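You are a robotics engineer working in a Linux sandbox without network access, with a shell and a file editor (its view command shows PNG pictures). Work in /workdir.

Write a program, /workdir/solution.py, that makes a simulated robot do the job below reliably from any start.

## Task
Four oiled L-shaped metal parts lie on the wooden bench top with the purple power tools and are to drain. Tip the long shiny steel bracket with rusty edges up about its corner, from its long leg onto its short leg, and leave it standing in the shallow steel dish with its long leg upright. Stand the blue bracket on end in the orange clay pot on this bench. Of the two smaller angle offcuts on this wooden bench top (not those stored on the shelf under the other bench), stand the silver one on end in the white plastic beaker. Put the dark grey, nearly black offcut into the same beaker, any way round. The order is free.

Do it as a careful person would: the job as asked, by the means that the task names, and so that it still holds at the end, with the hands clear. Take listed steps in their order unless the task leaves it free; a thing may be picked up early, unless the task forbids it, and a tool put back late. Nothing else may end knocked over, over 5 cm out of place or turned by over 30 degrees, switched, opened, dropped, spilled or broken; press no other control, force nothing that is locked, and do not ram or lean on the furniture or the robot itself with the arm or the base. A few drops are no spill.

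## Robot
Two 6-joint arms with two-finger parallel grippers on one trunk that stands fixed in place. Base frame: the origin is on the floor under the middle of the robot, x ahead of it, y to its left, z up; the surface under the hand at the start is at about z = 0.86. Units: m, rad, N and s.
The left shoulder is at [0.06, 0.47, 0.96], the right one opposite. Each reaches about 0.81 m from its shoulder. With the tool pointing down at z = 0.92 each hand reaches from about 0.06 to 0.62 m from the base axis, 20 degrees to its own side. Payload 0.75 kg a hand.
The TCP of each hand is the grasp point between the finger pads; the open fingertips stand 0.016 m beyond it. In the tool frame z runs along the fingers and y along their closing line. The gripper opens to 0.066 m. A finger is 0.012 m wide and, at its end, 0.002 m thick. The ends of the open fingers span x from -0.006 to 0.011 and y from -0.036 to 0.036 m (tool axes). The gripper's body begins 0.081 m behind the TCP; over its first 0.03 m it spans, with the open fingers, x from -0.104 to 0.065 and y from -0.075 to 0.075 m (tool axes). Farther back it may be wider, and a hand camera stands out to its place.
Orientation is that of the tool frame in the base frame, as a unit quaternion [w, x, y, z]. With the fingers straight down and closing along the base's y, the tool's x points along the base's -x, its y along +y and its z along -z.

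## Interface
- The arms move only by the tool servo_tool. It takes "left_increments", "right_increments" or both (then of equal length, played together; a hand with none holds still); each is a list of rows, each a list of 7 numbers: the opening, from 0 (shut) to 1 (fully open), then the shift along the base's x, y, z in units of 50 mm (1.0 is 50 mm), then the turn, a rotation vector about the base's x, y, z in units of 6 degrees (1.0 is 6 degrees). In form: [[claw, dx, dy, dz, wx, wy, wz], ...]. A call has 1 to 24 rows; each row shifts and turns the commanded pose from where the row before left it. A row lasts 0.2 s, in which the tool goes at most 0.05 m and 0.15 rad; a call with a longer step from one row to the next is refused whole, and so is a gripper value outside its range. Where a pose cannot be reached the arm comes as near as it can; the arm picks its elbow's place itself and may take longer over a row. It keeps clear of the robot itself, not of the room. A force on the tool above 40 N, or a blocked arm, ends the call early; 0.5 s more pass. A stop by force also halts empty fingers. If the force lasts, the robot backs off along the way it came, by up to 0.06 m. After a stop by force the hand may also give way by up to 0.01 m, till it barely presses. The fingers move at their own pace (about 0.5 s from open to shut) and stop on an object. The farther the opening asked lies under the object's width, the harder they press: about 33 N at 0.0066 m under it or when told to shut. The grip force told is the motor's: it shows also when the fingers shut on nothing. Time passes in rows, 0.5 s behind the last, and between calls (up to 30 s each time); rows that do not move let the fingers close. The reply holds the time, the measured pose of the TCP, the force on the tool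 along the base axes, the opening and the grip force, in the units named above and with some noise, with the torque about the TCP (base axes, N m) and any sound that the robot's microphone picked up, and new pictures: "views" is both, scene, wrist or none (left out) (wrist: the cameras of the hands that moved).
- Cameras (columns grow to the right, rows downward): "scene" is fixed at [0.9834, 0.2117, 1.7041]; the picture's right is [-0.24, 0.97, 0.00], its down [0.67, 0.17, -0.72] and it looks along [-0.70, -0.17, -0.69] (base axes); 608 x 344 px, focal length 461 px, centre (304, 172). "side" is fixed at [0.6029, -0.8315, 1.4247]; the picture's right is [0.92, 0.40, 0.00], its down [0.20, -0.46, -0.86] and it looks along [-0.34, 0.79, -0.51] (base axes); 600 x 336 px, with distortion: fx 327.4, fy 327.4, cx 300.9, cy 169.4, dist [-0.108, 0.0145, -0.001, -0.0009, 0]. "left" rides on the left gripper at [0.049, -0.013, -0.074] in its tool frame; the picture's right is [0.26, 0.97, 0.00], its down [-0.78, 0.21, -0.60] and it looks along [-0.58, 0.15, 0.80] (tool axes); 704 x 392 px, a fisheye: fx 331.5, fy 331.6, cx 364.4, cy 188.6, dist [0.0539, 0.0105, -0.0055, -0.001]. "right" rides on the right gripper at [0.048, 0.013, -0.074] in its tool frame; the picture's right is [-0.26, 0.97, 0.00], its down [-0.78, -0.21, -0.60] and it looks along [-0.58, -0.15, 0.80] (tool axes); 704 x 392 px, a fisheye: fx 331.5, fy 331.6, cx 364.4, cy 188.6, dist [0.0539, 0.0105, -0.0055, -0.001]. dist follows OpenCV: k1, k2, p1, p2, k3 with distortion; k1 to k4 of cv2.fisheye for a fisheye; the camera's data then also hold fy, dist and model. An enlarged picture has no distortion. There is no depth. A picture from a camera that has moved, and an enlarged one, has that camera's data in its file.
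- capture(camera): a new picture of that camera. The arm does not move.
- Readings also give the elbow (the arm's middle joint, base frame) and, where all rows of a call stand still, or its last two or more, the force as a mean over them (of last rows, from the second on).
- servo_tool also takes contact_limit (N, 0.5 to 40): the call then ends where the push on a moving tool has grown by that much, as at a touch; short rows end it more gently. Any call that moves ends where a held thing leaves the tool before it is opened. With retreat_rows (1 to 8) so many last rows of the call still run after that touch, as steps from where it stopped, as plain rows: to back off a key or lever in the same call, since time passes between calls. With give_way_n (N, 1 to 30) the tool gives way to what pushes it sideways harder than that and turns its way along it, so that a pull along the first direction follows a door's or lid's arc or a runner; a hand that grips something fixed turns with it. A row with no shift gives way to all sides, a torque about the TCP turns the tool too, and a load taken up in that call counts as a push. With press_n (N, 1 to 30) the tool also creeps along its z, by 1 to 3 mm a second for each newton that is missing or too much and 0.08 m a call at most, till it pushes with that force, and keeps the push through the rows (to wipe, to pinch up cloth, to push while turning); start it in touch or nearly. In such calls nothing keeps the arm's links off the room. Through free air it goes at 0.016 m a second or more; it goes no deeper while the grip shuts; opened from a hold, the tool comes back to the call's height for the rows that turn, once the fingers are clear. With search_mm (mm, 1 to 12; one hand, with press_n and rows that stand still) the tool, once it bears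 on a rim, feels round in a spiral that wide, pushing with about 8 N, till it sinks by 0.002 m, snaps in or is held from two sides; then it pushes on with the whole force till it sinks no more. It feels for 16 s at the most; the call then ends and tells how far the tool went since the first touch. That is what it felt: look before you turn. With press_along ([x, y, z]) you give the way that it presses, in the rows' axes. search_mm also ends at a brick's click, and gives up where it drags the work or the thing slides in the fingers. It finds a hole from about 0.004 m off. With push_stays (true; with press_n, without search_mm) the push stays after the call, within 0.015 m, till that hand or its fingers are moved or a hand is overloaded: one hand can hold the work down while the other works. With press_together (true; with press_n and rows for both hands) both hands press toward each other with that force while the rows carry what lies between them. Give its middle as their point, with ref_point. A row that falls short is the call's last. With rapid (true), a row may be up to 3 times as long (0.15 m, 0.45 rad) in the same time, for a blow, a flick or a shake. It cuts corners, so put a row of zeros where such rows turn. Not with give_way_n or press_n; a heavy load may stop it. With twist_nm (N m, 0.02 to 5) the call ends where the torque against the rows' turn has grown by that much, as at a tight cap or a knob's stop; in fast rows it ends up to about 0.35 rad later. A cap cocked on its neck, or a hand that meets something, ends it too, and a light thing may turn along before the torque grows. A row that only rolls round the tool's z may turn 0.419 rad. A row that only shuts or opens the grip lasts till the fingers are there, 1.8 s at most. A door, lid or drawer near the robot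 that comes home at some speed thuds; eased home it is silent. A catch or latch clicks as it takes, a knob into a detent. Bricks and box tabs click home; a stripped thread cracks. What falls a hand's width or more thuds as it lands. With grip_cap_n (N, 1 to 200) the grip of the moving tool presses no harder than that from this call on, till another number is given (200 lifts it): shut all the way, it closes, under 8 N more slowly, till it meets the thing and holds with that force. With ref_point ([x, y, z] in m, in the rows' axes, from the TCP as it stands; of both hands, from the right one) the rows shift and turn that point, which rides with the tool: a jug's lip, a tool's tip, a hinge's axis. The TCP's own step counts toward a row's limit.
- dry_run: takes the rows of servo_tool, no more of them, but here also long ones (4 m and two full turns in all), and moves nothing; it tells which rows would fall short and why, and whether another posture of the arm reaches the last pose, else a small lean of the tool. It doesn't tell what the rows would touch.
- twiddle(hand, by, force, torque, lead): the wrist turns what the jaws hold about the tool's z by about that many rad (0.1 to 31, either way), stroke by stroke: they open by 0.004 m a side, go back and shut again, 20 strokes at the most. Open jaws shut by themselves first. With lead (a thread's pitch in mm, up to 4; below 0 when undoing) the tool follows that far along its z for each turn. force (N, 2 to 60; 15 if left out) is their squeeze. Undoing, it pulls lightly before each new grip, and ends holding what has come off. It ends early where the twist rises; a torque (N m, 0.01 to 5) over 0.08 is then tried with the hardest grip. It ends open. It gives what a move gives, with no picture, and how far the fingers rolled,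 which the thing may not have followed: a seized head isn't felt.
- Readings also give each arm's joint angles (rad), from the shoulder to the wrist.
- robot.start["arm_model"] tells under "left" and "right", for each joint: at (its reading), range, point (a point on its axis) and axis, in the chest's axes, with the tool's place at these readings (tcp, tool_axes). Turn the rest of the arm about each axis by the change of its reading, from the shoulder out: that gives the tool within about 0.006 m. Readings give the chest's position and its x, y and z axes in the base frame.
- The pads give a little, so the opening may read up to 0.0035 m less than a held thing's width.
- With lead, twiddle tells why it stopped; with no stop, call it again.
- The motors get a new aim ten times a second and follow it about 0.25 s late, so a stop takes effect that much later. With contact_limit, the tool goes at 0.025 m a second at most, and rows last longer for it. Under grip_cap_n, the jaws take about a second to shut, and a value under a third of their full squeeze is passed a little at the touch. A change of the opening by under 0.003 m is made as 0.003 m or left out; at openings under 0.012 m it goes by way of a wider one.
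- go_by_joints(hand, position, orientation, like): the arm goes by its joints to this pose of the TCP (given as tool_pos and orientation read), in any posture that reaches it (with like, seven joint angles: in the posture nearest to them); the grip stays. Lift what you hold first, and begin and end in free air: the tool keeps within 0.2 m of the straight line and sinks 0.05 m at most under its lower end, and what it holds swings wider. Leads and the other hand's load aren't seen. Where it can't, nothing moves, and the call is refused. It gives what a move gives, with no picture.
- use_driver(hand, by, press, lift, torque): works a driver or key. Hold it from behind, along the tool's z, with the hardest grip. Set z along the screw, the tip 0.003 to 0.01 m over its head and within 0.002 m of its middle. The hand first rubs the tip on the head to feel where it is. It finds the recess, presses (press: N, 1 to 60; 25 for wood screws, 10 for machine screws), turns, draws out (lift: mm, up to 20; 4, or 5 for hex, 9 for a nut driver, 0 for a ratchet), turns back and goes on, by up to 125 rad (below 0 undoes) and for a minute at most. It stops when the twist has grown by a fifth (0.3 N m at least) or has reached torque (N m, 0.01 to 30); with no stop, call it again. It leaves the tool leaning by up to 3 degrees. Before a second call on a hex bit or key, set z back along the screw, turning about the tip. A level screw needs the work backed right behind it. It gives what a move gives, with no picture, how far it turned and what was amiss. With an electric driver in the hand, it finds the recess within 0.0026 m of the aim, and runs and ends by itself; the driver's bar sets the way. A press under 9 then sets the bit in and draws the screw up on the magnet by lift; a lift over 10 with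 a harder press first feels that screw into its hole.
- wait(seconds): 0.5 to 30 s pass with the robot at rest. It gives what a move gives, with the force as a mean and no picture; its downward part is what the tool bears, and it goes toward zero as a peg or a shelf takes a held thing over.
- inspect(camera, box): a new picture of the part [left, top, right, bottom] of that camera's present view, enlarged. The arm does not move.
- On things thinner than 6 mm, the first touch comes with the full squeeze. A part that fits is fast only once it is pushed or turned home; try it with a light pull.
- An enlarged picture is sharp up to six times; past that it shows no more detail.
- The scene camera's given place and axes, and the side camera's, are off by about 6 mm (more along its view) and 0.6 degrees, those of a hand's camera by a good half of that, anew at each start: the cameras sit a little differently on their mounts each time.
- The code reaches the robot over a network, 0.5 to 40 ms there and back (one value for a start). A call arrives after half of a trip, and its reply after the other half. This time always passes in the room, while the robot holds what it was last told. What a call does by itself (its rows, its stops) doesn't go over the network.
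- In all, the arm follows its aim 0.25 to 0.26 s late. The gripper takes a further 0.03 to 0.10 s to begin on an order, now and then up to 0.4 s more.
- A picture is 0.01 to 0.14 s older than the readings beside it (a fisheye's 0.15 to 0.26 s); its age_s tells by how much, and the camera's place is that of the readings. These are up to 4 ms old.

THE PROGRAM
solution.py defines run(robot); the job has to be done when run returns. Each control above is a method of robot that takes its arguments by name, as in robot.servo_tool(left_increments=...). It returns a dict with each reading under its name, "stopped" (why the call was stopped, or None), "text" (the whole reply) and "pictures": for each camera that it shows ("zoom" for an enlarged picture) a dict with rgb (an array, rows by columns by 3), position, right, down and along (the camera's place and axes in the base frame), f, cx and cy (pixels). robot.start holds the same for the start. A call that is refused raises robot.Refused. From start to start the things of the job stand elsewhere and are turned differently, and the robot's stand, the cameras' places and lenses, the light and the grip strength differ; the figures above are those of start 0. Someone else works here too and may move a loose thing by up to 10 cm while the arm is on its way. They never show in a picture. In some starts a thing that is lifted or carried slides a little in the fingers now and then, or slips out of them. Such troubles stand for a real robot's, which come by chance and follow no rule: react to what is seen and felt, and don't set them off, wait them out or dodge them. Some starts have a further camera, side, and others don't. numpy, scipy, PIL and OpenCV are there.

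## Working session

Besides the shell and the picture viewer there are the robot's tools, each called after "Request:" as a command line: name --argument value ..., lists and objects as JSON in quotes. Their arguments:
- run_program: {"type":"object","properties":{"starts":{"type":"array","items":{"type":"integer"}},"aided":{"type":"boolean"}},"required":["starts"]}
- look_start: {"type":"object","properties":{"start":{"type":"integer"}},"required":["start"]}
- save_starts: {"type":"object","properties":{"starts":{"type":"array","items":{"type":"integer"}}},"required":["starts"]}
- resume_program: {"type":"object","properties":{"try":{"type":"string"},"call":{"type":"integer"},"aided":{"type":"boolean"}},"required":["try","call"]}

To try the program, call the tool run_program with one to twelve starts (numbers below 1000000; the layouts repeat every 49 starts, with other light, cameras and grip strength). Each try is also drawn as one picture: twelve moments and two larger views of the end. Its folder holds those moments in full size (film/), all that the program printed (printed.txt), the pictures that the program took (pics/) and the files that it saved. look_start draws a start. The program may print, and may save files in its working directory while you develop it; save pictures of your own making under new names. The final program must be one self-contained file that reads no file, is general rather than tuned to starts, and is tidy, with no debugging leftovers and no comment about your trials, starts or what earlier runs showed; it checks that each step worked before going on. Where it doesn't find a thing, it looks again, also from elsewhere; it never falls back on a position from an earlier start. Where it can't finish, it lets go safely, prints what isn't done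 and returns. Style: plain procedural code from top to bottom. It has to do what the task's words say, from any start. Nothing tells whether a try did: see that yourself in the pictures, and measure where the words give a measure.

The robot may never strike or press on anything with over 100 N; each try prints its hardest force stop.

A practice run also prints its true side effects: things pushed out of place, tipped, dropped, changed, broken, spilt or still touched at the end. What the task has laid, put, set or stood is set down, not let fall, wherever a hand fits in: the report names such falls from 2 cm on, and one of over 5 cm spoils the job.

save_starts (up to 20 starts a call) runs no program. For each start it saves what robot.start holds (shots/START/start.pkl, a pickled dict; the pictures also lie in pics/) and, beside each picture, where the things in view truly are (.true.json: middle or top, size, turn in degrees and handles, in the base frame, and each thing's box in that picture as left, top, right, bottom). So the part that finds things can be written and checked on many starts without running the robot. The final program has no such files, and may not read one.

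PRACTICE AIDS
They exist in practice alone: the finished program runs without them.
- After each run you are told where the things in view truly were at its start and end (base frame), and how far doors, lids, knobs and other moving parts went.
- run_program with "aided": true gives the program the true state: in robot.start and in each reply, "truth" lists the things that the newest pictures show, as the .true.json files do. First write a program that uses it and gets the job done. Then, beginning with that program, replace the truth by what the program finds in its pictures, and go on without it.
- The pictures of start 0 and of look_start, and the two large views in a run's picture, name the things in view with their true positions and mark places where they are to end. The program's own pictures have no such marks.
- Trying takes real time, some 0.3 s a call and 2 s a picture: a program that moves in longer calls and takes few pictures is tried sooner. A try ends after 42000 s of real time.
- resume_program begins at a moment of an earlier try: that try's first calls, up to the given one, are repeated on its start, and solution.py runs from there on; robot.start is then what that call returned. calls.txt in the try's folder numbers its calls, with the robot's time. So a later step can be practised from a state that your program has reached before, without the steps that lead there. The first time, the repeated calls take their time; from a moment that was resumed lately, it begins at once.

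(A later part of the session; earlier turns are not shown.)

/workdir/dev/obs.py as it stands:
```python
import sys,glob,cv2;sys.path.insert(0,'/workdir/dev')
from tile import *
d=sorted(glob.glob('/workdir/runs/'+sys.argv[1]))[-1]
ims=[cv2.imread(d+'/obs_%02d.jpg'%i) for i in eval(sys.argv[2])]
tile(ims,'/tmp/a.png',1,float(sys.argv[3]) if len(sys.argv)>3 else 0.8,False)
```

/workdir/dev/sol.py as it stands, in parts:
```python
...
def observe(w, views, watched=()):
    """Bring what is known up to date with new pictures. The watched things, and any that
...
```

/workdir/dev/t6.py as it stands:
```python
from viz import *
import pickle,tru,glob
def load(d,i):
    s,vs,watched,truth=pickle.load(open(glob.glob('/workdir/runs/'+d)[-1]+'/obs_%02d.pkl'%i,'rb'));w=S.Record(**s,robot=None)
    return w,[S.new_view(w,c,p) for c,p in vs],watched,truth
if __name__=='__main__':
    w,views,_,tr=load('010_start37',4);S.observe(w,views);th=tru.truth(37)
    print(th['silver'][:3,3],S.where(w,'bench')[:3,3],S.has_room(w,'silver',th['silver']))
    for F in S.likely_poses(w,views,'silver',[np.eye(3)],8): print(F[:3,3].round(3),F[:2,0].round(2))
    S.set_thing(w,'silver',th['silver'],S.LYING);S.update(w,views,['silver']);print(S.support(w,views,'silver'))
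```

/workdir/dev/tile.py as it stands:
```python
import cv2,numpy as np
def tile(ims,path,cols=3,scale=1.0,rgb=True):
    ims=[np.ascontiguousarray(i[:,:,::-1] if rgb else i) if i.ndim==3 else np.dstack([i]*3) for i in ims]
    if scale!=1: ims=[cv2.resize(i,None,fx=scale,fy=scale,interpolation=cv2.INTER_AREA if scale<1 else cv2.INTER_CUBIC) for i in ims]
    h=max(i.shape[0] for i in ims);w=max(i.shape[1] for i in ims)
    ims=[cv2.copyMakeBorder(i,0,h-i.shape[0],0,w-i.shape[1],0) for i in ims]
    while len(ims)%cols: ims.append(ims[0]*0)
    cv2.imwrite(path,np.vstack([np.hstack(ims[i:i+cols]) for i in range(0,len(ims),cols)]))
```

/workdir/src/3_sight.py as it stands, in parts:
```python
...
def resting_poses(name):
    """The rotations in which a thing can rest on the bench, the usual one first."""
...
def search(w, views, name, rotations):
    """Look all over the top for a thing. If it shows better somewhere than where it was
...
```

```bash
cd /workdir; cat > dev/pr.sh <<'E'
#!/bin/sh
# pr.sh run [from] [to] : compact log
grep -v '^$' /workdir/runs/$1/printed.txt | python3 -c "
import sys,re
out=[];watch=[]
for l in sys.stdin:
    l=l.rstrip()
    if l.startswith('      sup ') or ' park ' in l or l.startswith('   TEXT') and 'stopped' in l or l.startswith('Setback'): continue
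    if ' obs ' in l: watch=re.findall(r\"'(\w+)'\",l)
    if l.startswith('      post'):
        it=re.findall(r'(\w+)\(([^)]*)\)',l);l='      '+' '.join('%s(%s)'%(n,v) for n,v in it if n in watch or max(abs(float(x)) for x in v.split()[:3])>7)
    l=re.sub(r'np\.\w+\(([^)]*)\)',r'\1',l).replace(\"'\",'')
    l=re.sub(r' +',' ',l)
    if l.startswith(' ') and out and '!!' not in l and 'STOP' not in l: out[-1]+=l
    else: out.append(l)
for i,l in enumerate(out):
    if ${2:-0}<=i<${3:-900} and not ('travel' in l and '!!' not in l and ${4:-1}): print(i,l[:250])
"
E
dev/pr.sh 011_start3 75
```

```text
75 [176 t330] obs 23 [dark] moved [] cpu 2.0 dark(-1 -1 -1 y0 t1/2)
76 [176 t330] stand_in_cup left dark
78 [181 t338] obs 24 [dark, beaker] moved [] cpu 10.9 beaker(-0 0 0) dark(-2 -1 -0 t90/90)
79 [182 t351] settle left off [-0.6 1.2 0. ] lag [-0.7 1. 0.3] w 0.0025 F [9.5, -11.9, 6.4] calls-> 182
80 [185 t351] obs 25 [dark, beaker] moved [steel] cpu 18.7 beaker(-0 0 0) dark(-2 -1 1 t90/90) steel(-100 69 -59 y79 t0/90)
81 [186 t374] settle left off [0.2 0.1 0.3] lag [0.1 0.1 0.2] w 0.0025 F [-8.0, 10.1, -6.7] calls-> 188
82 [188 t376] touch_down left off [ 3.8 -1.1 -2.1] lag [ 3.5 -1.2 1. ] w 0.0025 F [-3.5, 6.4, -1.2] calls-> 199
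83 [199 t386] let_go left dark
85 [208 t395] obs 26 [dark] moved [] cpu 14.0 dark(-3 -1 -1 t89/90) steel(-101 69 -59 y79 t0/90)
86 [208 t395] next_plan cpu 0 {cost: 0.528, hand: right, name: steel, kind: tip, opening: 0.062, reach: 0.132, facing: 1, first: 0.524, last: -1.047, slide: 0.0}
87 [208 t395] pick tip steel right c0.5
90 [214 t422] obs 27 [steel] moved [steel] cpu 12.6 steel(8 -111 -4 t90/90)
91  !! pick: the steel bracket isnt where it was
92 [214 t422] recover tip steel right c0.5
94 [220 t440] obs 28 [steel] moved [] cpu 11.5 dish(-5 3 -27) steel(-75 -70 51 t90/3)
95 [220 t440] next_plan cpu 3 {cost: 3.11, hand: left, name: blue, kind: shift, opening: 0.03}
96 [220 t440] pick shift blue left c3.1
99 [227 t469] obs 29 [blue] moved [] cpu 5.9 blue(-1 0 1 y0) dish(-5 3 -27) steel(-75 -70 51 t90/3)
100 [228 t476] settle left off [ 1.4 0.6 -0.3] lag [ 1.4 0.6 -0.4] w 0.0300 F [-0.5, 3.8, -7.9] calls-> 229
101 [232 t477] obs 30 [blue] moved [] cpu 6.6 blue(-1 0 1 y0) dish(-5 3 -27) steel(-75 -70 51 t90/3)
102 [233 t486] settle left off [ 0. -0.2 1. ] lag [0.4 0.4 0.9] w 0.0300 F [-10.6, 13.0, 3.6] calls-> 235
103 [240 t491] obs 31 [blue] moved [] cpu 1.8 blue(-0 0 1 y-0 t2/1) dish(-5 3 -27) steel(-75 -70 51 t90/3)
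104 [240 t491] lay_down left blue
106 [244 t495] obs 32 [blue] moved [] cpu 1.8 blue(-1 -0 1 y0 t0/1) dish(-5 3 -27) steel(-75 -70 51 t90/3)
107 [245 t499] touch_down left off [-1.6 0.8 1.3] lag [-0.4 -0.2 1. ] w 0.0046 F [0.1, -0.7, 4.4] calls-> 255
108 [255 t508] let_go left blue
109 [263 t515] obs 33 [blue] moved [] cpu 4.0 blue(-1 -0 1 y-0) dish(-5 3 -27) steel(-75 -70 51 t90/3)
110 [263 t515] next_plan cpu 0 {cost: 1.525, hand: left, name: blue, kind: tip, opening: 0.062, reach: 0.082, facing: 1, first: 0.524, last: 0.524, slide: 0.0}
111 [263 t515] pick tip blue left c1.5
113 [267 t524] obs 34 [blue] moved [dish, steel] cpu 16.0 blue(-1 -0 1 y-0) dish(54 -281 -27) steel(82 -289 -9 y-62 t90/3)
114 [268 t542] settle left off [1.3 0.5 0.1] lag [1.1 0.5 0. ] w 0.0616 F [-9.5, 7.7, -3.5] calls-> 270
115 [273 t544] obs 35 [blue] moved [steel] cpu 15.4 blue(-1 -0 1 y-0) dish(53 -282 -27) steel(51 -283 -9 y-50 t90/3)
116 [274 t561] settle left off [ 0.4 0.3 -0.2] lag [ 0.4 0.2 -0.3] w 0.0616 F [-11.0, 9.4, 1.1] calls-> 276
117 [276 t563] touch_down left off [-0. 0. -1.4] lag [-0.4 -0.3 1.1] w 0.0611 F [-6.3, 6.1, 6.1] calls-> 284
118 [285 t572] tip_up tip blue left c1.5
119 [291 t579] obs 36 [blue] moved [] cpu 1.8 blue(-0 1 -39 t78/8) dish(54 -285 -27) steel(52 -284 -9 y-50 t90/3)
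120 [292 t583] stand_in_cup left blue
122 [297 t589] obs 37 [blue, pot] moved [] cpu 2.7 pot(-1 2 0) blue(4 -0 -14 t68/39) dish(54 -285 -27) steel(52 -284 -9 y-50 t90/3)
124 [301 t594] obs 38 [blue, pot] moved [steel] cpu 11.1 pot(-2 2 0) blue(-5 5 -31 t92/30) dish(54 -285 -27) steel(40 30 -24 y-56 t163/3)
125 [302 t607] settle left off [-0.7 0.7 0.2] lag [-0.9 0.9 0.4] w 0.0394 F [24.5, -11.2, 6.2] calls-> 302
126 [305 t607] obs 39 [blue, pot] moved [steel] cpu 11.5 pot(-2 2 0) blue(-5 5 -30 t92/28) dish(53 -285 -27) steel(-9 51 -24 y-65 t163/3)
127 [306 t622] settle left off [ 1.1 0.8 -0.3] lag [ 1.3 1.3 -0.3] w 0.0394 F [2.3, -1.1, -3.5] calls-> 310
128 [310 t626] touch_down left off [ 2.8 -0.8 -5.2] lag [ 1.6 -1.5 0.8] w 0.0395 F [-8.8, 3.8, -1.2] calls-> 324
129 [324 t638] let_go left blue
131 [333 t649] obs 40 [blue] moved [] cpu 13.7 blue(5 2 -46 t90/0) dish(53 -285 -27) steel(-9 52 -24 y-65 t163/3)
132 [333 t649] next_plan cpu 0 None
134 END calls 334 t 666.4 real 1257
```

View /workdir/runs/011_start3/film.png

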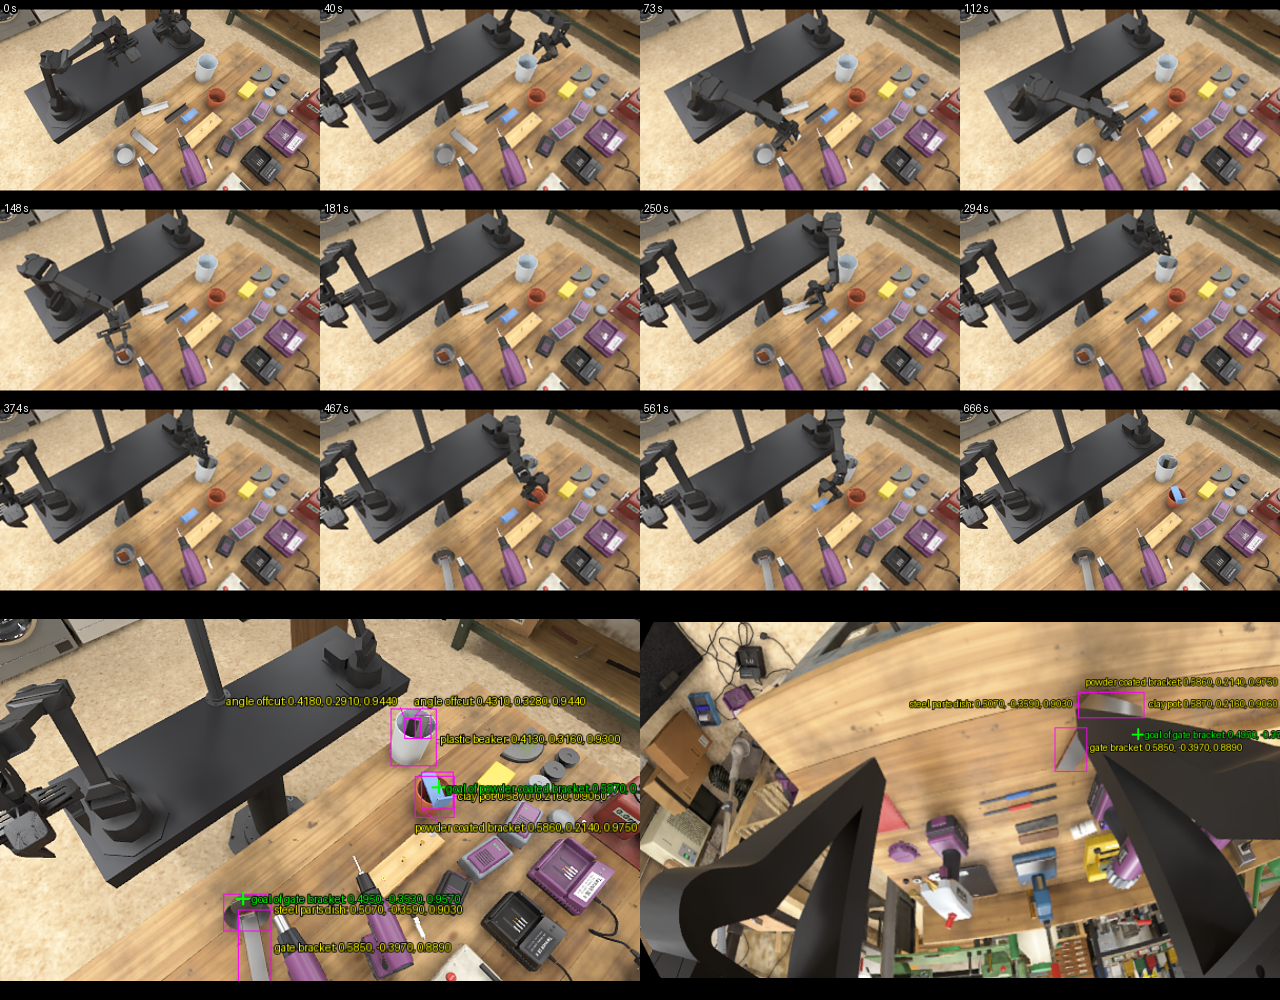

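```bash
cd /workdir; ls -la --time-style=full-iso runs/011_start3/obs_00.pkl runs/011_start3/log.pkl runs/011_start6/obs_00.pkl runs/011_start6/log.pkl; dev/pr.sh 011_start6 10 125 | cut -c1-200; dev/pr.sh 011_start6 | tail -1
```

```text
-rw-r--r-- 1 agent agent  489889 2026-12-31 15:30:28.909834875 +0000 runs/011_start3/log.pkl
-rw-r--r-- 1 agent agent 3389593 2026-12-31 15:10:04.905117559 +0000 runs/011_start3/obs_00.pkl
-rw-r--r-- 1 agent agent  599993 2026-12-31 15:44:44.085298964 +0000 runs/011_start6/log.pkl
-rw-r--r-- 1 agent agent 3389593 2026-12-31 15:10:06.303576523 +0000 runs/011_start6/obs_00.pkl
10 [17 t44] next_plan cpu 1 {cost: 1.433, hand: left, name: blue, kind: tip, opening: 0.062, reach: 0.082, facing: 1, first: 0.175, last: -0.524, slide: 0.0}
11 [17 t44] pick tip blue left c1.4
13 [22 t76] obs 4 [blue] moved [] cpu 6.3 blue(-4 5 1 y0)
14 [23 t84] settle left off [ 0.2 0.2 -0.9] lag [-0.1 0.2 -1.2] w 0.0620 F [4.2, -6.7, -5.9] calls-> 24
15 [27 t85] obs 5 [blue] moved [] cpu 6.1 blue(-4 5 1 y0)
16 [28 t93] settle left off [-0.1 -0.9 0.5] lag [-0.2 -0.9 0.4] w 0.0620 F [-14.5, 18.9, -0.7] calls-> 29
17 [29 t94] touch_down left off [-0.8 0.1 -1.3] lag [-0.7 1. 0.9] w 0.0620 F [-8.3, 9.5, 4.2] calls-> 37
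18 [38 t103] tip_up tip blue left c1.4
19 [44 t110] obs 6 [blue] moved [] cpu 2.0 blue(-10 -6 -26 t89/40)
20 [45 t114] stand_in_cup left blue
22 [49 t118] obs 7 [blue, pot] moved [] cpu 2.9 pot(-4 6 0) blue(-13 -12 -20 t100/53)
23 [50 t122] settle left off [0.7 0.3 1.1] lag [0.7 0.3 1.1] w 0.0394 F [3.9, -0.6, 3.3] calls-> 51
24 [54 t123] obs 8 [blue, pot] moved [] cpu 2.9 pot(-4 5 0) blue(-13 -11 -26 t91/44)
25 [55 t127] settle left off [ 1.5 0.2 -0.1] lag [ 1.5 0.2 -0.2] w 0.0394 F [-2.7, 1.3, -10.0] calls-> 55
26 [58 t127] obs 9 [blue, pot] moved [] cpu 2.9 pot(-4 5 0) blue(-16 -17 -24 t99/43)
27 [59 t132] settle left off [-1.1 -1.4 0.1] lag [-1.6 -1.3 -0.8] w 0.0394 F [16.6, -3.7, 1.9] calls-> 59
28 [62 t132] obs 10 [blue, pot] moved [] cpu 2.8 pot(-4 5 0) blue(-15 -16 -26 t95/34)
29 [63 t138] settle left off [ 0.2 0.2 -0.9] lag [ 0.1 0.2 -1.2] w 0.0394 F [-8.4, 1.3, -2.9] calls-> 66
30 [66 t140] touch_down left off [ 0.4 -1.7 1.6] lag [ 0.1 -1.9 1. ] w 0.0394 F [-4.2, 0.0, 2.5] calls-> 75
31 [75 t149] let_go left blue
33 [84 t157] obs 11 [blue] moved [] cpu 7.7 blue(-10 0 -49 t89/0)
34 [84 t157] next_plan cpu 1 {cost: 4.012, hand: right, name: steel, kind: tip, opening: 0.062, reach: 0.14, facing: -1, first: -0.349, last: 1.047, slide: 0.04}
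35 [84 t157] pick tip steel right c4.0
38 [90 t176] obs 12 [steel] moved [] cpu 6.7 blue(-11 0 -49 t89/0) steel(-4 5 0 y-0)
39 [91 t185] settle right off [-0.5 -0.4 0.6] lag [-0.5 -0.4 0.9] w 0.0620 F [2.6, 2.8, 6.6] calls-> 91
40 [94 t185] obs 13 [steel] moved [] cpu 6.7 blue(-11 0 -49 t89/0) steel(-4 5 0 y-0)
41 [95 t193] settle right off [0.7 0.4 0.1] lag [0.9 0.2 0.2] w 0.0620 F [-11.2, -18.1, -0.9] calls-> 97
42 [97 t195] touch_down right off [1. 0.5 2.3] lag [0.3 0.1 1. ] w 0.0620 F [-4.0, -6.0, 5.6] calls-> 103
43 [104 t203] tip_up tip steel right c4.0
44 [111 t218] obs 14 [steel] moved [] cpu 1.8 blue(-11 0 -49 t89/0) steel(-2 7 1 t89/88)
45 [112 t222] stand_in_cup right steel
47 [117 t228] obs 15 [steel, dish] moved [] cpu 2.5 blue(-11 1 -49 t89/0) dish(-4 6 -1) steel(-5 2 4 t60/61)
49 [121 t232] obs 16 [steel, dish] moved [] cpu 2.6 blue(-11 0 -49 t89/0) dish(-4 6 -1) steel(-5 5 2 t61/61)
51 [125 t236] obs 17 [steel, dish] moved [] cpu 2.6 blue(-11 0 -49 t89/0) dish(-4 6 -1) steel(-5 3 4 t59/60)
53 [129 t240] obs 18 [steel, dish] moved [] cpu 2.6 blue(-11 0 -49 t89/0) dish(-4 6 -1) steel(-6 4 1 t61/61)
54  !! stand_in_cup: cant line up with the steel dish
55 [129 t240] recover tip steel right c4.0
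57 [135 t247] obs 19 [steel] moved [] cpu 12.4 blue(-11 1 -49 t89/0) dish(23 -16 -28) steel(-7 94 112 t66/3)
58 [135 t247] next_plan cpu 13 {cost: 5.636, hand: left, name: silver, kind: stand, opening: 0.03}
59 [135 t247] pick stand silver left c5.6
62 [141 t284] obs 20 [silver] moved [] cpu 14.0 blue(-11 1 -49 t89/0) dish(23 -16 -28) steel(-7 94 112 t66/3) silver(-5 5 0 y0)
63 [142 t300] settle left off [-0.9 -0.9 0.6] lag [-0.6 -0.6 0.6] w 0.0300 F [10.8, -29.0, 1.5] calls-> 143
64 [146 t301] obs 21 [silver] moved [] cpu 6.8 blue(-11 1 -49 t89/0) dish(23 -16 -28) steel(-7 94 112 t66/3) silver(-5 5 0 y0)
65 [147 t309] settle left off [ 0.5 -0.7 -0.3] lag [ 0.6 -0.4 -0.4] w 0.0300 F [-11.0, 27.3, -2.7] calls-> 148
66 [153 t314] obs 22 [silver] moved [] cpu 11.3 blue(-11 0 -49 t89/0) dish(23 -16 -28) steel(-7 95 112 t66/3) silver(-4 4 1 y-0)
67 [153 t314] stand_in_cup left silver
69 [159 t338] obs 23 [silver, beaker] moved [] cpu 8.2 blue(-11 0 -49 t90/0) dish(23 -16 -28) steel(-7 94 112 t66/3) silver(-4 5 0 t92/91) beaker(-2 5 1)
70 [160 t348] settle left off [-0.6 0.9 0.8] lag [-0.5 1.1 1. ] w 0.0020 F [-1.4, -12.0, 3.8] calls-> 160
71 [163 t348] obs 24 [silver, beaker] moved [] cpu 18.4 blue(-11 0 -49 t90/0) dish(23 -16 -28) steel(-7 94 112 t66/3) silver(-4 6 0 t90/90) beaker(-2 5 1)
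72 [164 t371] settle left off [ 0.3 -0.5 -0.3] lag [ 0.2 -0.4 -0.3] w 0.0020 F [-2.7, 10.4, 0.0] calls-> 165
73 [165 t372] touch_down left off [ 2.8 -0.7 -1.4] lag [ 2.6 -0.2 1.1] w 0.0020 F [-0.2, 0.1, 3.3] calls-> 175
74 [175 t381] let_go left silver
76 [184 t391] obs 25 [silver] moved [blue] cpu 16.2 blue(-31 135 -93 y8) dish(22 -16 -28) steel(-7 94 112 t66/3) silver(12 7 -6 t88/90)
77 [184 t391] next_plan cpu 1 {cost: 0.979, hand: left, name: blue, kind: tip, opening: 0.062, reach: 0.082, facing: 1, first: -0.175, last: -1.047, slide: 0.0}
78 [184 t391] pick tip blue left c1.0
80 [188 t417] obs 26 [blue] moved [] cpu 14.5 blue(-31 134 -93 y9) dish(22 -16 -28) steel(-7 94 112 t66/3) silver(12 7 -6 t88/90)
81 [189 t434] settle left off [0. 1.2 0.5] lag [0. 1.2 0.5] w 0.0620 F [2.9, 0.1, 6.5] calls-> 189
82 [191 t434] obs 27 [blue] moved [] cpu 16.0 blue(-31 134 -93 y9) dish(22 -16 -28) steel(-7 94 112 t66/3) silver(12 7 -6 t88/90)
83 [192 t451] settle left off [-1.6 0.2 0.2] lag [-1.6 0.2 0.2] w 0.0620 F [1.2, 0.6, 7.8] calls-> 192
84 [192 t451] touch_down left off [-1.1 0. -0.6] lag [ 0.4 -0.2 1. ] w 0.0628 F [-0.7, 1.1, 13.3] calls-> 199
85  !! pick: the fingers missed the blue bracket
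86 [200 t460] recover tip blue left c1.0
88 [205 t465] obs 28 [blue] moved [] cpu 15.6 blue(-31 134 -93 y9) dish(22 -16 -28) steel(-7 94 112 t66/3) silver(12 7 -6 t88/90)
89 [205 t465] next_plan cpu 1 {cost: 0.993, hand: left, name: blue, kind: tip, opening: 0.062, reach: 0.082, facing: 1, first: -0.175, last: -0.785, slide: 0.0}
90 [205 t465] pick tip blue left c1.0
92 [208 t484] obs 29 [blue] moved [] cpu 15.5 blue(-31 133 -93 y8) dish(22 -16 -28) steel(-7 94 112 t66/3) silver(12 7 -6 t88/90)
93 [209 t501] settle left off [-1.1 -1.4 -0.4] lag [-1. -1.3 -0.4] w 0.0616 F [2.4, -0.1, 6.8] calls-> 209
94 [211 t501] obs 30 [blue] moved [] cpu 15.3 blue(-30 132 -93 y9) dish(22 -16 -28) steel(-7 94 112 t66/3) silver(12 7 -6 t88/90)
95 [212 t518] settle left off [-0.7 -0.2 0.6] lag [-0.6 -0.2 0.6] w 0.0616 F [1.3, -0.8, 6.0] calls-> 212
96 [212 t518] touch_down left off [ 0.1 0.4 -0.8] lag [0.7 0.6 1. ] w 0.0620 F [-1.2, 0.9, 10.6] calls-> 220
97  !! pick: the fingers missed the blue bracket
98 [221 t527] recover tip blue left c1.0
100 [226 t533] obs 31 [blue] moved [] cpu 8.8 blue(-31 132 -92 y9) dish(22 -16 -28) steel(-7 94 112 t66/3) silver(12 7 -6 t88/90)
101 [226 t533] next_plan cpu 1 {cost: 1.035, hand: left, name: blue, kind: tip, opening: 0.062, reach: 0.082, facing: 1, first: -0.349, last: -1.047, slide: 0.0}
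102 [226 t533] pick tip blue left c1.0
104 [229 t544] obs 32 [blue] moved [] cpu 15.9 blue(-30 131 -92 y9) dish(22 -16 -28) steel(-7 94 112 t66/3) silver(12 7 -6 t88/90)
105 [230 t562] settle left off [-0.9 -0.4 -0.6] lag [-0.8 -0.4 -0.7] w 0.0620 F [-3.2, 1.1, 4.4] calls-> 231
106 [233 t563] obs 33 [blue] moved [] cpu 14.8 blue(-30 131 -92 y9) dish(22 -16 -28) steel(-7 94 112 t66/3) silver(12 7 -6 t88/90)
107 [234 t579] settle left off [-0.5 -0.9 -0.2] lag [-0.5 -0.9 -0.2] w 0.0620 F [2.1, 0.0, 5.9] calls-> 234
108 [234 t579] touch_down left off [ 0.3 -0.8 0. ] lag [0.8 0.1 1. ] w 0.0624 F [2.4, 2.4, 13.3] calls-> 241
109  !! pick: the fingers missed the blue bracket
110 [242 t588] recover tip blue left c1.0
112 [247 t593] obs 34 [blue] moved [] cpu 15.5 blue(-30 132 -92 y9) dish(22 -16 -28) steel(-7 94 112 t66/3) silver(12 7 -6 t88/90)
113 [247 t593] next_plan cpu 1 {cost: 1.02, hand: left, name: blue, kind: tip, opening: 0.062, reach: 0.082, facing: 1, first: -0.349, last: -1.047, slide: 0.0}
114 [247 t593] pick tip blue left c1.0
116 [250 t611] obs 35 [blue] moved [] cpu 15.2 blue(-30 131 -92 y9) dish(22 -16 -28) steel(-7 94 112 t66/3) silver(12 7 -6 t88/90)
117 [251 t628] settle left off [-0.4 0.7 -0.9] lag [-0.4 0.8 -0.9] w 0.0620 F [1.7, -0.6, 6.5] calls-> 251
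118 [253 t628] obs 36 [blue] moved [] cpu 15.0 blue(-30 131 -92 y9) dish(22 -16 -28) steel(-7 94 112 t66/3) silver(12 7 -6 t88/90)
119 [254 t645] settle left off [-0.1 -0.3 0.5] lag [-0.1 -0.3 0.5] w 0.0620 F [2.0, 0.5, 6.6] calls-> 254
120 [254 t645] touch_down left off [-0.1 -0.4 0.1] lag [ 0. -0.2 1. ] w 0.0624 F [1.6, 2.2, 12.2] calls-> 261
121  !! pick: the fingers missed the blue bracket
122 [262 t653] recover tip blue left c1.0
124 [267 t658] obs 37 [blue] moved [] cpu 14.4 blue(-30 132 -92 y9) dish(22 -16 -28) steel(-7 94 112 t66/3) silver(12 7 -6 t88/90)
214 END calls 406 t 1085.4 real 2112
```

```bash
cd /workdir; grep -B3 -A2 STOPPED runs/011_start6/printed.txt | cut -c1-200 | head -12; for r in 011_start3 011_start6; do grep -E ' obs |sup ' runs/$r/printed.txt | paste - - | sed -E 's/\[[0-9]+ t[0-9]+\] obs//; s/moved.*sup//; s/0\.([0-9]{2})/.\1/g' | head -27; done | cut -c1-190
```

```text
    !! pick: the fingers missed the blue bracket
Setback: the fingers missed the blue bracket
[405 t1084] recover tip blue left c1.0
   STOPPED call 406 stopped in row 1 (left hand): the force on the tool passed its limit at 44 N (the readings are from after the stop); the commanded pose is now the measured one
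   TEXT 406 stops so far: 1, the hardest at 44 N / stopped in row 1 (left hand): the force on the tool passed its limit at 44 N (the readings are from after the stop); the commanded pose is now the me
    !! recover: stopped in row 1 (left hand): the force on the tool passed its limit at 44 N (the readings are from after the stop); the commanded pose is now the measured one
 0 []   bench 1.32/.92 pot .69/.89 beaker .14/.93 blue 1.00/.95 dark 1.28/.96 dish .39/.87 steel .86/.73 silver 1.20/.97
 1 []   bench .32/.73 pot .00/.00 beaker .00/.00 blue .00/.00 dark .05/.92 dish .96/.80 steel 1.17/.73 silver .14/.98
 2 []   bench 1.16/1.00 pot 1.33/.88 beaker 1.00/.90 blue 1.03/.97 dark 1.28/.86 dish .00/.00 steel .00/.00 silver .90/.91
 3 []   bench .25/.98 pot 1.19/.85 beaker 2.03/.68 blue .03/1.00 dark .05/1.00 dish .00/.00 steel .00/.00 silver .00/.00
 4 ['steel']   bench .33/.69 pot .00/.00 beaker .00/.00 blue .26/.99 dark .30/.98 dish .52/.84 steel .70/.82 silver .17/.91
 5 ['steel']   bench 1.10/.88 pot .61/.73 beaker .00/.00 blue .86/.99 dark .97/.93 dish .46/.92 steel 1.35/.84 silver .83/.98
 6 ['steel']   bench .42/.87 pot .00/.00 beaker .00/.00 blue .38/.97 dark .62/.99 dish .29/.95 steel 1.11/.82 silver .55/.97
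 7 ['steel']   bench .42/.88 pot .00/.00 beaker .00/.00 blue .30/.84 dark .52/1.00 dish .29/.96 steel .97/.79 silver .39/.93
 8 ['steel']   bench .23/.99 pot .74/.83 beaker .27/.83 blue .64/.99 dark 1.04/.87 dish .14/1.00 steel 1.11/.81 silver .88/.97
 9 ['steel', 'dish']   bench .71/.58 pot .04/.68 beaker .00/.00 blue .00/.00 dark .00/.00 dish .73/.84 steel .95/.66 silver .00/.00
 10 ['steel', 'dish']   bench .82/.56 pot .00/.00 beaker .00/.00 blue .00/.00 dark .00/.00 dish .75/.90 steel .96/.65 silver .00/.00
 11 ['steel']   bench .73/.75 pot .00/.00 beaker .00/.00 blue .12/.96 dark .27/.89 dish .82/.90 steel .65/.48 silver .55/.94
 12 ['silver']   bench .07/.91 pot .15/.92 beaker .00/.00 blue .59/.99 dark .96/.87 dish .07/.92 steel .11/.66 silver 1.31/.93
 13 ['silver']   bench .07/.91 pot .15/.92 beaker .00/.00 blue .59/.99 dark .96/.86 dish .00/.00 steel .11/.64 silver 1.31/.93
 14 ['silver']   bench .90/.89 pot .68/.84 beaker .35/.87 blue .99/.95 dark 1.33/.95 dish .30/.85 steel .50/.60 silver 1.33/.97
 15 ['silver']   bench .06/.96 pot .16/.93 beaker .00/.00 blue .60/1.00 dark 1.04/.88 dish .06/.89 steel .10/.59 silver 1.26/.91
 16 ['silver']   bench .06/.96 pot .16/.89 beaker .00/.00 blue .60/.99 dark .96/.88 dish .00/.00 steel .10/.61 silver 1.30/.92
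 17 ['silver']   bench .36/.69 pot .36/.80 beaker .00/.00 blue .63/1.00 dark 1.04/.87 dish .00/.00 steel .03/.56 silver .76/.91
 18 ['silver', 'beaker']   bench .43/.74 pot .27/.92 beaker 1.16/.71 blue .00/.00 dark .00/.00 dish .00/.00 steel .00/.00 silver .29/.86
 19 ['silver', 'beaker']   bench .31/.54 pot .27/.96 beaker 1.16/.71 blue .00/.00 dark .00/.00 dish .00/.00 steel .00/.00 silver .40/.82
 20 ['silver']   bench .03/.81 pot .58/.90 beaker 2.09/.77 blue .08/.91 dark .31/.83 dish .00/.00 steel .00/.00 silver .53/.54
 21 ['dark']   bench 1.10/.78 pot .43/.91 beaker .10/.57 blue .93/.99 dark 1.35/.81 dish .31/.98 steel .36/.74 silver .00/.00
 22 ['dark']   bench .79/.99 pot .47/.91 beaker .09/.55 blue .89/1.00 dark 1.27/.78 dish .16/.84 steel .36/.71 silver .00/.00
 23 ['dark']   bench .83/.99 pot .75/.91 beaker .18/.46 blue .83/.99 dark .76/.94 dish .00/.00 steel .00/.00 silver .00/.00
 24 ['dark', 'beaker']   bench .61/1.00 pot .37/.92 beaker 1.10/.71 blue .00/.00 dark .30/.89 dish .30/.85 steel .25/.32 silver .31/.53
 25 ['dark', 'beaker']   bench .60/1.00 pot .38/.91 beaker 1.09/.71 blue .00/.00 dark .33/.92 dish .34/.83 steel .31/.66 silver .25/.48
 26 ['dark']   bench .16/.97 pot 1.03/.89 beaker 1.67/.70 blue .00/.00 dark .54/.66 dish .00/.00 steel .00/.00 silver .38/.49
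 0 []   bench 1.93/.82 pot .94/.83 beaker .50/.93 blue 1.00/.87 dark 1.33/.87 dish .28/1.00 steel 1.25/.92 silver 1.04/.91
 1 []   bench .85/.66 pot .00/.00 beaker .00/.00 blue .12/.88 dark .45/.89 dish .96/.89 steel .86/.92 silver .36/.98
 2 []   bench 1.47/.90 pot 1.48/.71 beaker 1.35/.66 blue .94/.82 dark 1.30/.88 dish .00/.00 steel .65/.94 silver 1.24/.91
 3 []   bench .03/1.00 pot .74/.83 beaker 1.11/.69 blue .03/1.00 dark .06/.86 dish .00/.00 steel .00/.00 silver .18/.80
 4 ['blue']   bench 1.42/.82 pot 1.08/.65 blue .82/.90 dish .00/.00 steel .30/.91 silver .92/.80 beaker .42/.95 dark .84/.92
 5 ['blue']   bench 1.41/.82 pot .83/.68 blue .80/.85 dish .00/.00 steel .15/.92 silver .84/.84 beaker .42/.95 dark .70/.89
 6 ['blue']   bench 1.07/.90 pot .62/.57 blue .61/.17 dish .00/.00 steel .00/.00 silver .68/.90 beaker .90/.76 dark .65/.81
 7 ['blue', 'pot']   bench .77/1.00 pot 1.00/.78 blue .63/.19 dish .22/.94 steel .01/.98 silver .18/.88 beaker 1.31/.65 dark .23/.61
 8 ['blue', 'pot']   bench .78/.86 pot 1.03/.76 blue .78/.15 dish .22/.93 steel .00/.00 silver .06/.95 beaker 1.51/.74 dark .19/.88
 9 ['blue', 'pot']   bench .77/.87 pot 1.03/.77 blue .51/.21 dish .22/.94 steel .00/.00 silver .06/.94 beaker 1.52/.79 dark .18/.88
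 10 ['blue', 'pot']   bench .79/.90 pot 1.15/.70 blue .77/.20 dish .22/.91 steel .00/.00 silver .06/.95 beaker 1.46/.80 dark .24/.83
 11 ['blue']   bench 1.07/.83 pot 1.32/.73 blue .68/.32 dish .28/.96 steel .17/.90 silver .62/.95 beaker 2.14/.79 dark .69/.90
 12 ['steel']   bench .16/.86 pot .00/.00 blue .00/.00 dish .26/1.00 steel 1.01/.81 silver .26/.99 beaker .16/.85 dark .38/.76
 13 ['steel']   bench .15/.87 pot .00/.00 blue .00/.00 dish .23/1.00 steel .76/.91 silver .26/.98 beaker .16/.87 dark .28/.73
 14 ['steel']   bench .11/.95 pot .19/1.00 blue .01/.01 dish .24/.97 steel .76/.59 silver .61/.89 beaker .19/.71 dark .58/.72
 15 ['steel', 'dish']   bench .42/.54 pot .00/.00 blue .00/.00 dish .72/.85 steel .62/.72 silver .00/.00 beaker .00/.00 dark .00/.00
 16 ['steel', 'dish']   bench .42/.50 pot .00/.00 blue .00/.00 dish .67/.87 steel .63/.77 silver .00/.00 beaker .00/.00 dark .00/.00
 17 ['steel', 'dish']   bench .42/.52 pot .00/.00 blue .00/.00 dish .70/.86 steel .62/.75 silver .00/.00 beaker .00/.00 dark .00/.00
 18 ['steel', 'dish']   bench .42/.53 pot .00/.00 blue .00/.00 dish .70/.87 steel .65/.74 silver .00/.00 beaker .00/.00 dark .00/.00
 19 ['steel']   bench .73/.63 pot .00/.00 blue .00/.00 dish .77/.07 steel 1.07/.21 silver .11/.86 beaker .00/.00 dark .24/.89
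 20 ['silver']   bench .46/.80 pot .62/.79 blue .25/.47 dish .03/.05 steel .00/.00 silver 1.13/.79 beaker 1.31/.79 dark 1.05/.74
 21 ['silver']   bench .46/.80 pot .35/.83 blue .18/.49 dish .03/.05 steel .00/.00 silver 1.05/.72 beaker 1.28/.77 dark .91/.80
 22 ['silver']   bench .51/.79 pot .35/.87 blue .20/.22 dish .16/.02 steel .22/.28 silver .71/.89 beaker .84/.71 dark .96/.83
 23 ['silver', 'beaker']   bench .67/.45 pot .38/.78 blue .24/.26 dish .18/.09 steel .18/.31 silver .33/.78 beaker 1.17/.69 dark .43/.87
 24 ['silver', 'beaker']   bench .70/.52 pot .38/.78 blue .24/.27 dish .29/.08 steel .25/.25 silver .34/.71 beaker 1.17/.71 dark .43/.87
 25 ['silver']   bench .28/1.00 pot 1.39/.75 blue .28/.60 dish .06/.00 steel .00/.00 silver .66/.34 beaker 1.52/.73 dark .95/.83
 26 ['blue']   bench .00/.00 pot .58/.80 blue .47/.14 dish .00/.00 steel .00/.00 silver .21/.46 beaker .20/.96 dark .00/.00
```

```bash
cd /workdir/dev; export OMP_NUM_THREADS=1 OPENBLAS_NUM_THREADS=1; python - <<'E' 2>&1 | head -50
from t6 import *
import cProfile,pstats
w,vs,wa,tr=load('011_start3',12)
for h in S.HANDS: w.arms[h].sighted=True
cProfile.run('S.observe(w,vs,wa);S.search(w,vs,"silver",S.resting_poses("silver")[:1])','/tmp/prof')
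pstats.Stats('/tmp/prof').sort_stats('cumtime').print_stats(30)
E
python obs.py 011_start3 '[8,10,11,19,20]' 0.7
```

```text
Thu Dec 31 15:58:23 2026    /tmp/prof

         2569114 function calls (2568470 primitive calls) in 11.991 seconds

   Ordered by: cumulative time
   List reduced from 259 to 30 due to restriction <30>

   ncalls  tottime  percall  cumtime  percall filename:lineno(function)
        1    0.000    0.000   11.991   11.991 {built-in method builtins.exec}
        1    0.000    0.000   11.991   11.991 <string>:1(<module>)
        2    0.001    0.001   10.065    5.033 /workdir/dev/sol.py:772(search)
      221    0.006    0.000    7.270    0.033 /workdir/dev/sol.py:584(outlines)
      930    0.488    0.001    7.264    0.008 /workdir/dev/sol.py:543(outline)
        1    0.000    0.000    6.977    6.977 /workdir/dev/sol.py:1375(observe)
       21    0.624    0.030    5.492    0.262 /workdir/dev/sol.py:620(align)
    56584    4.361    0.000    4.361    0.000 {method 'reduce' of 'numpy.ufunc' objects}
      948    0.053    0.000    4.302    0.005 /workdir/dev/sol.py:423(hidden)
     7884    1.247    0.000    3.492    0.000 /workdir/dev/sol.py:246(behind_blocks)
        2    0.051    0.025    3.092    1.546 /workdir/dev/sol.py:723(likely_poses)
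       21    0.048    0.002    2.607    0.124 /workdir/dev/sol.py:647(refine)
     9602    0.007    0.000    2.587    0.000 {method 'max' of 'numpy.ndarray' objects}
      750    0.546    0.001    2.461    0.003 /workdir/dev/sol.py:506(part_outline)
        1    0.000    0.000    1.776    1.776 /workdir/dev/sol.py:793(update)
      642    0.191    0.000    1.752    0.003 {built-in method builtins.sum}
      192    0.007    0.000    1.675    0.009 /workdir/dev/sol.py:742(mean_at)
    12480    0.027    0.000    1.480    0.000 /workdir/dev/sol.py:744(<genexpr>)
    12288    0.008    0.000    1.450    0.000 /workdir/dev/sol.py:730(layer)
     3009    0.282    0.000    1.293    0.000 {built-in method builtins.sorted}
     8916    0.006    0.000    1.111    0.000 {method 'min' of 'numpy.ndarray' objects}
  1110454    1.011    0.000    1.011    0.000 /workdir/dev/sol.py:755(<lambda>)
       30    0.001    0.000    0.797    0.027 /workdir/dev/sol.py:608(support)
       22    0.000    0.000    0.647    0.029 /workdir/dev/sol.py:767(evidence)
     4880    0.062    0.000    0.325    0.000 /workdir/dev/sol.py:188(blocks)
    13595    0.070    0.000    0.320    0.000 /workdir/dev/sol.py:127(twist)
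      443    0.314    0.001    0.314    0.001 {GaussianBlur}
```

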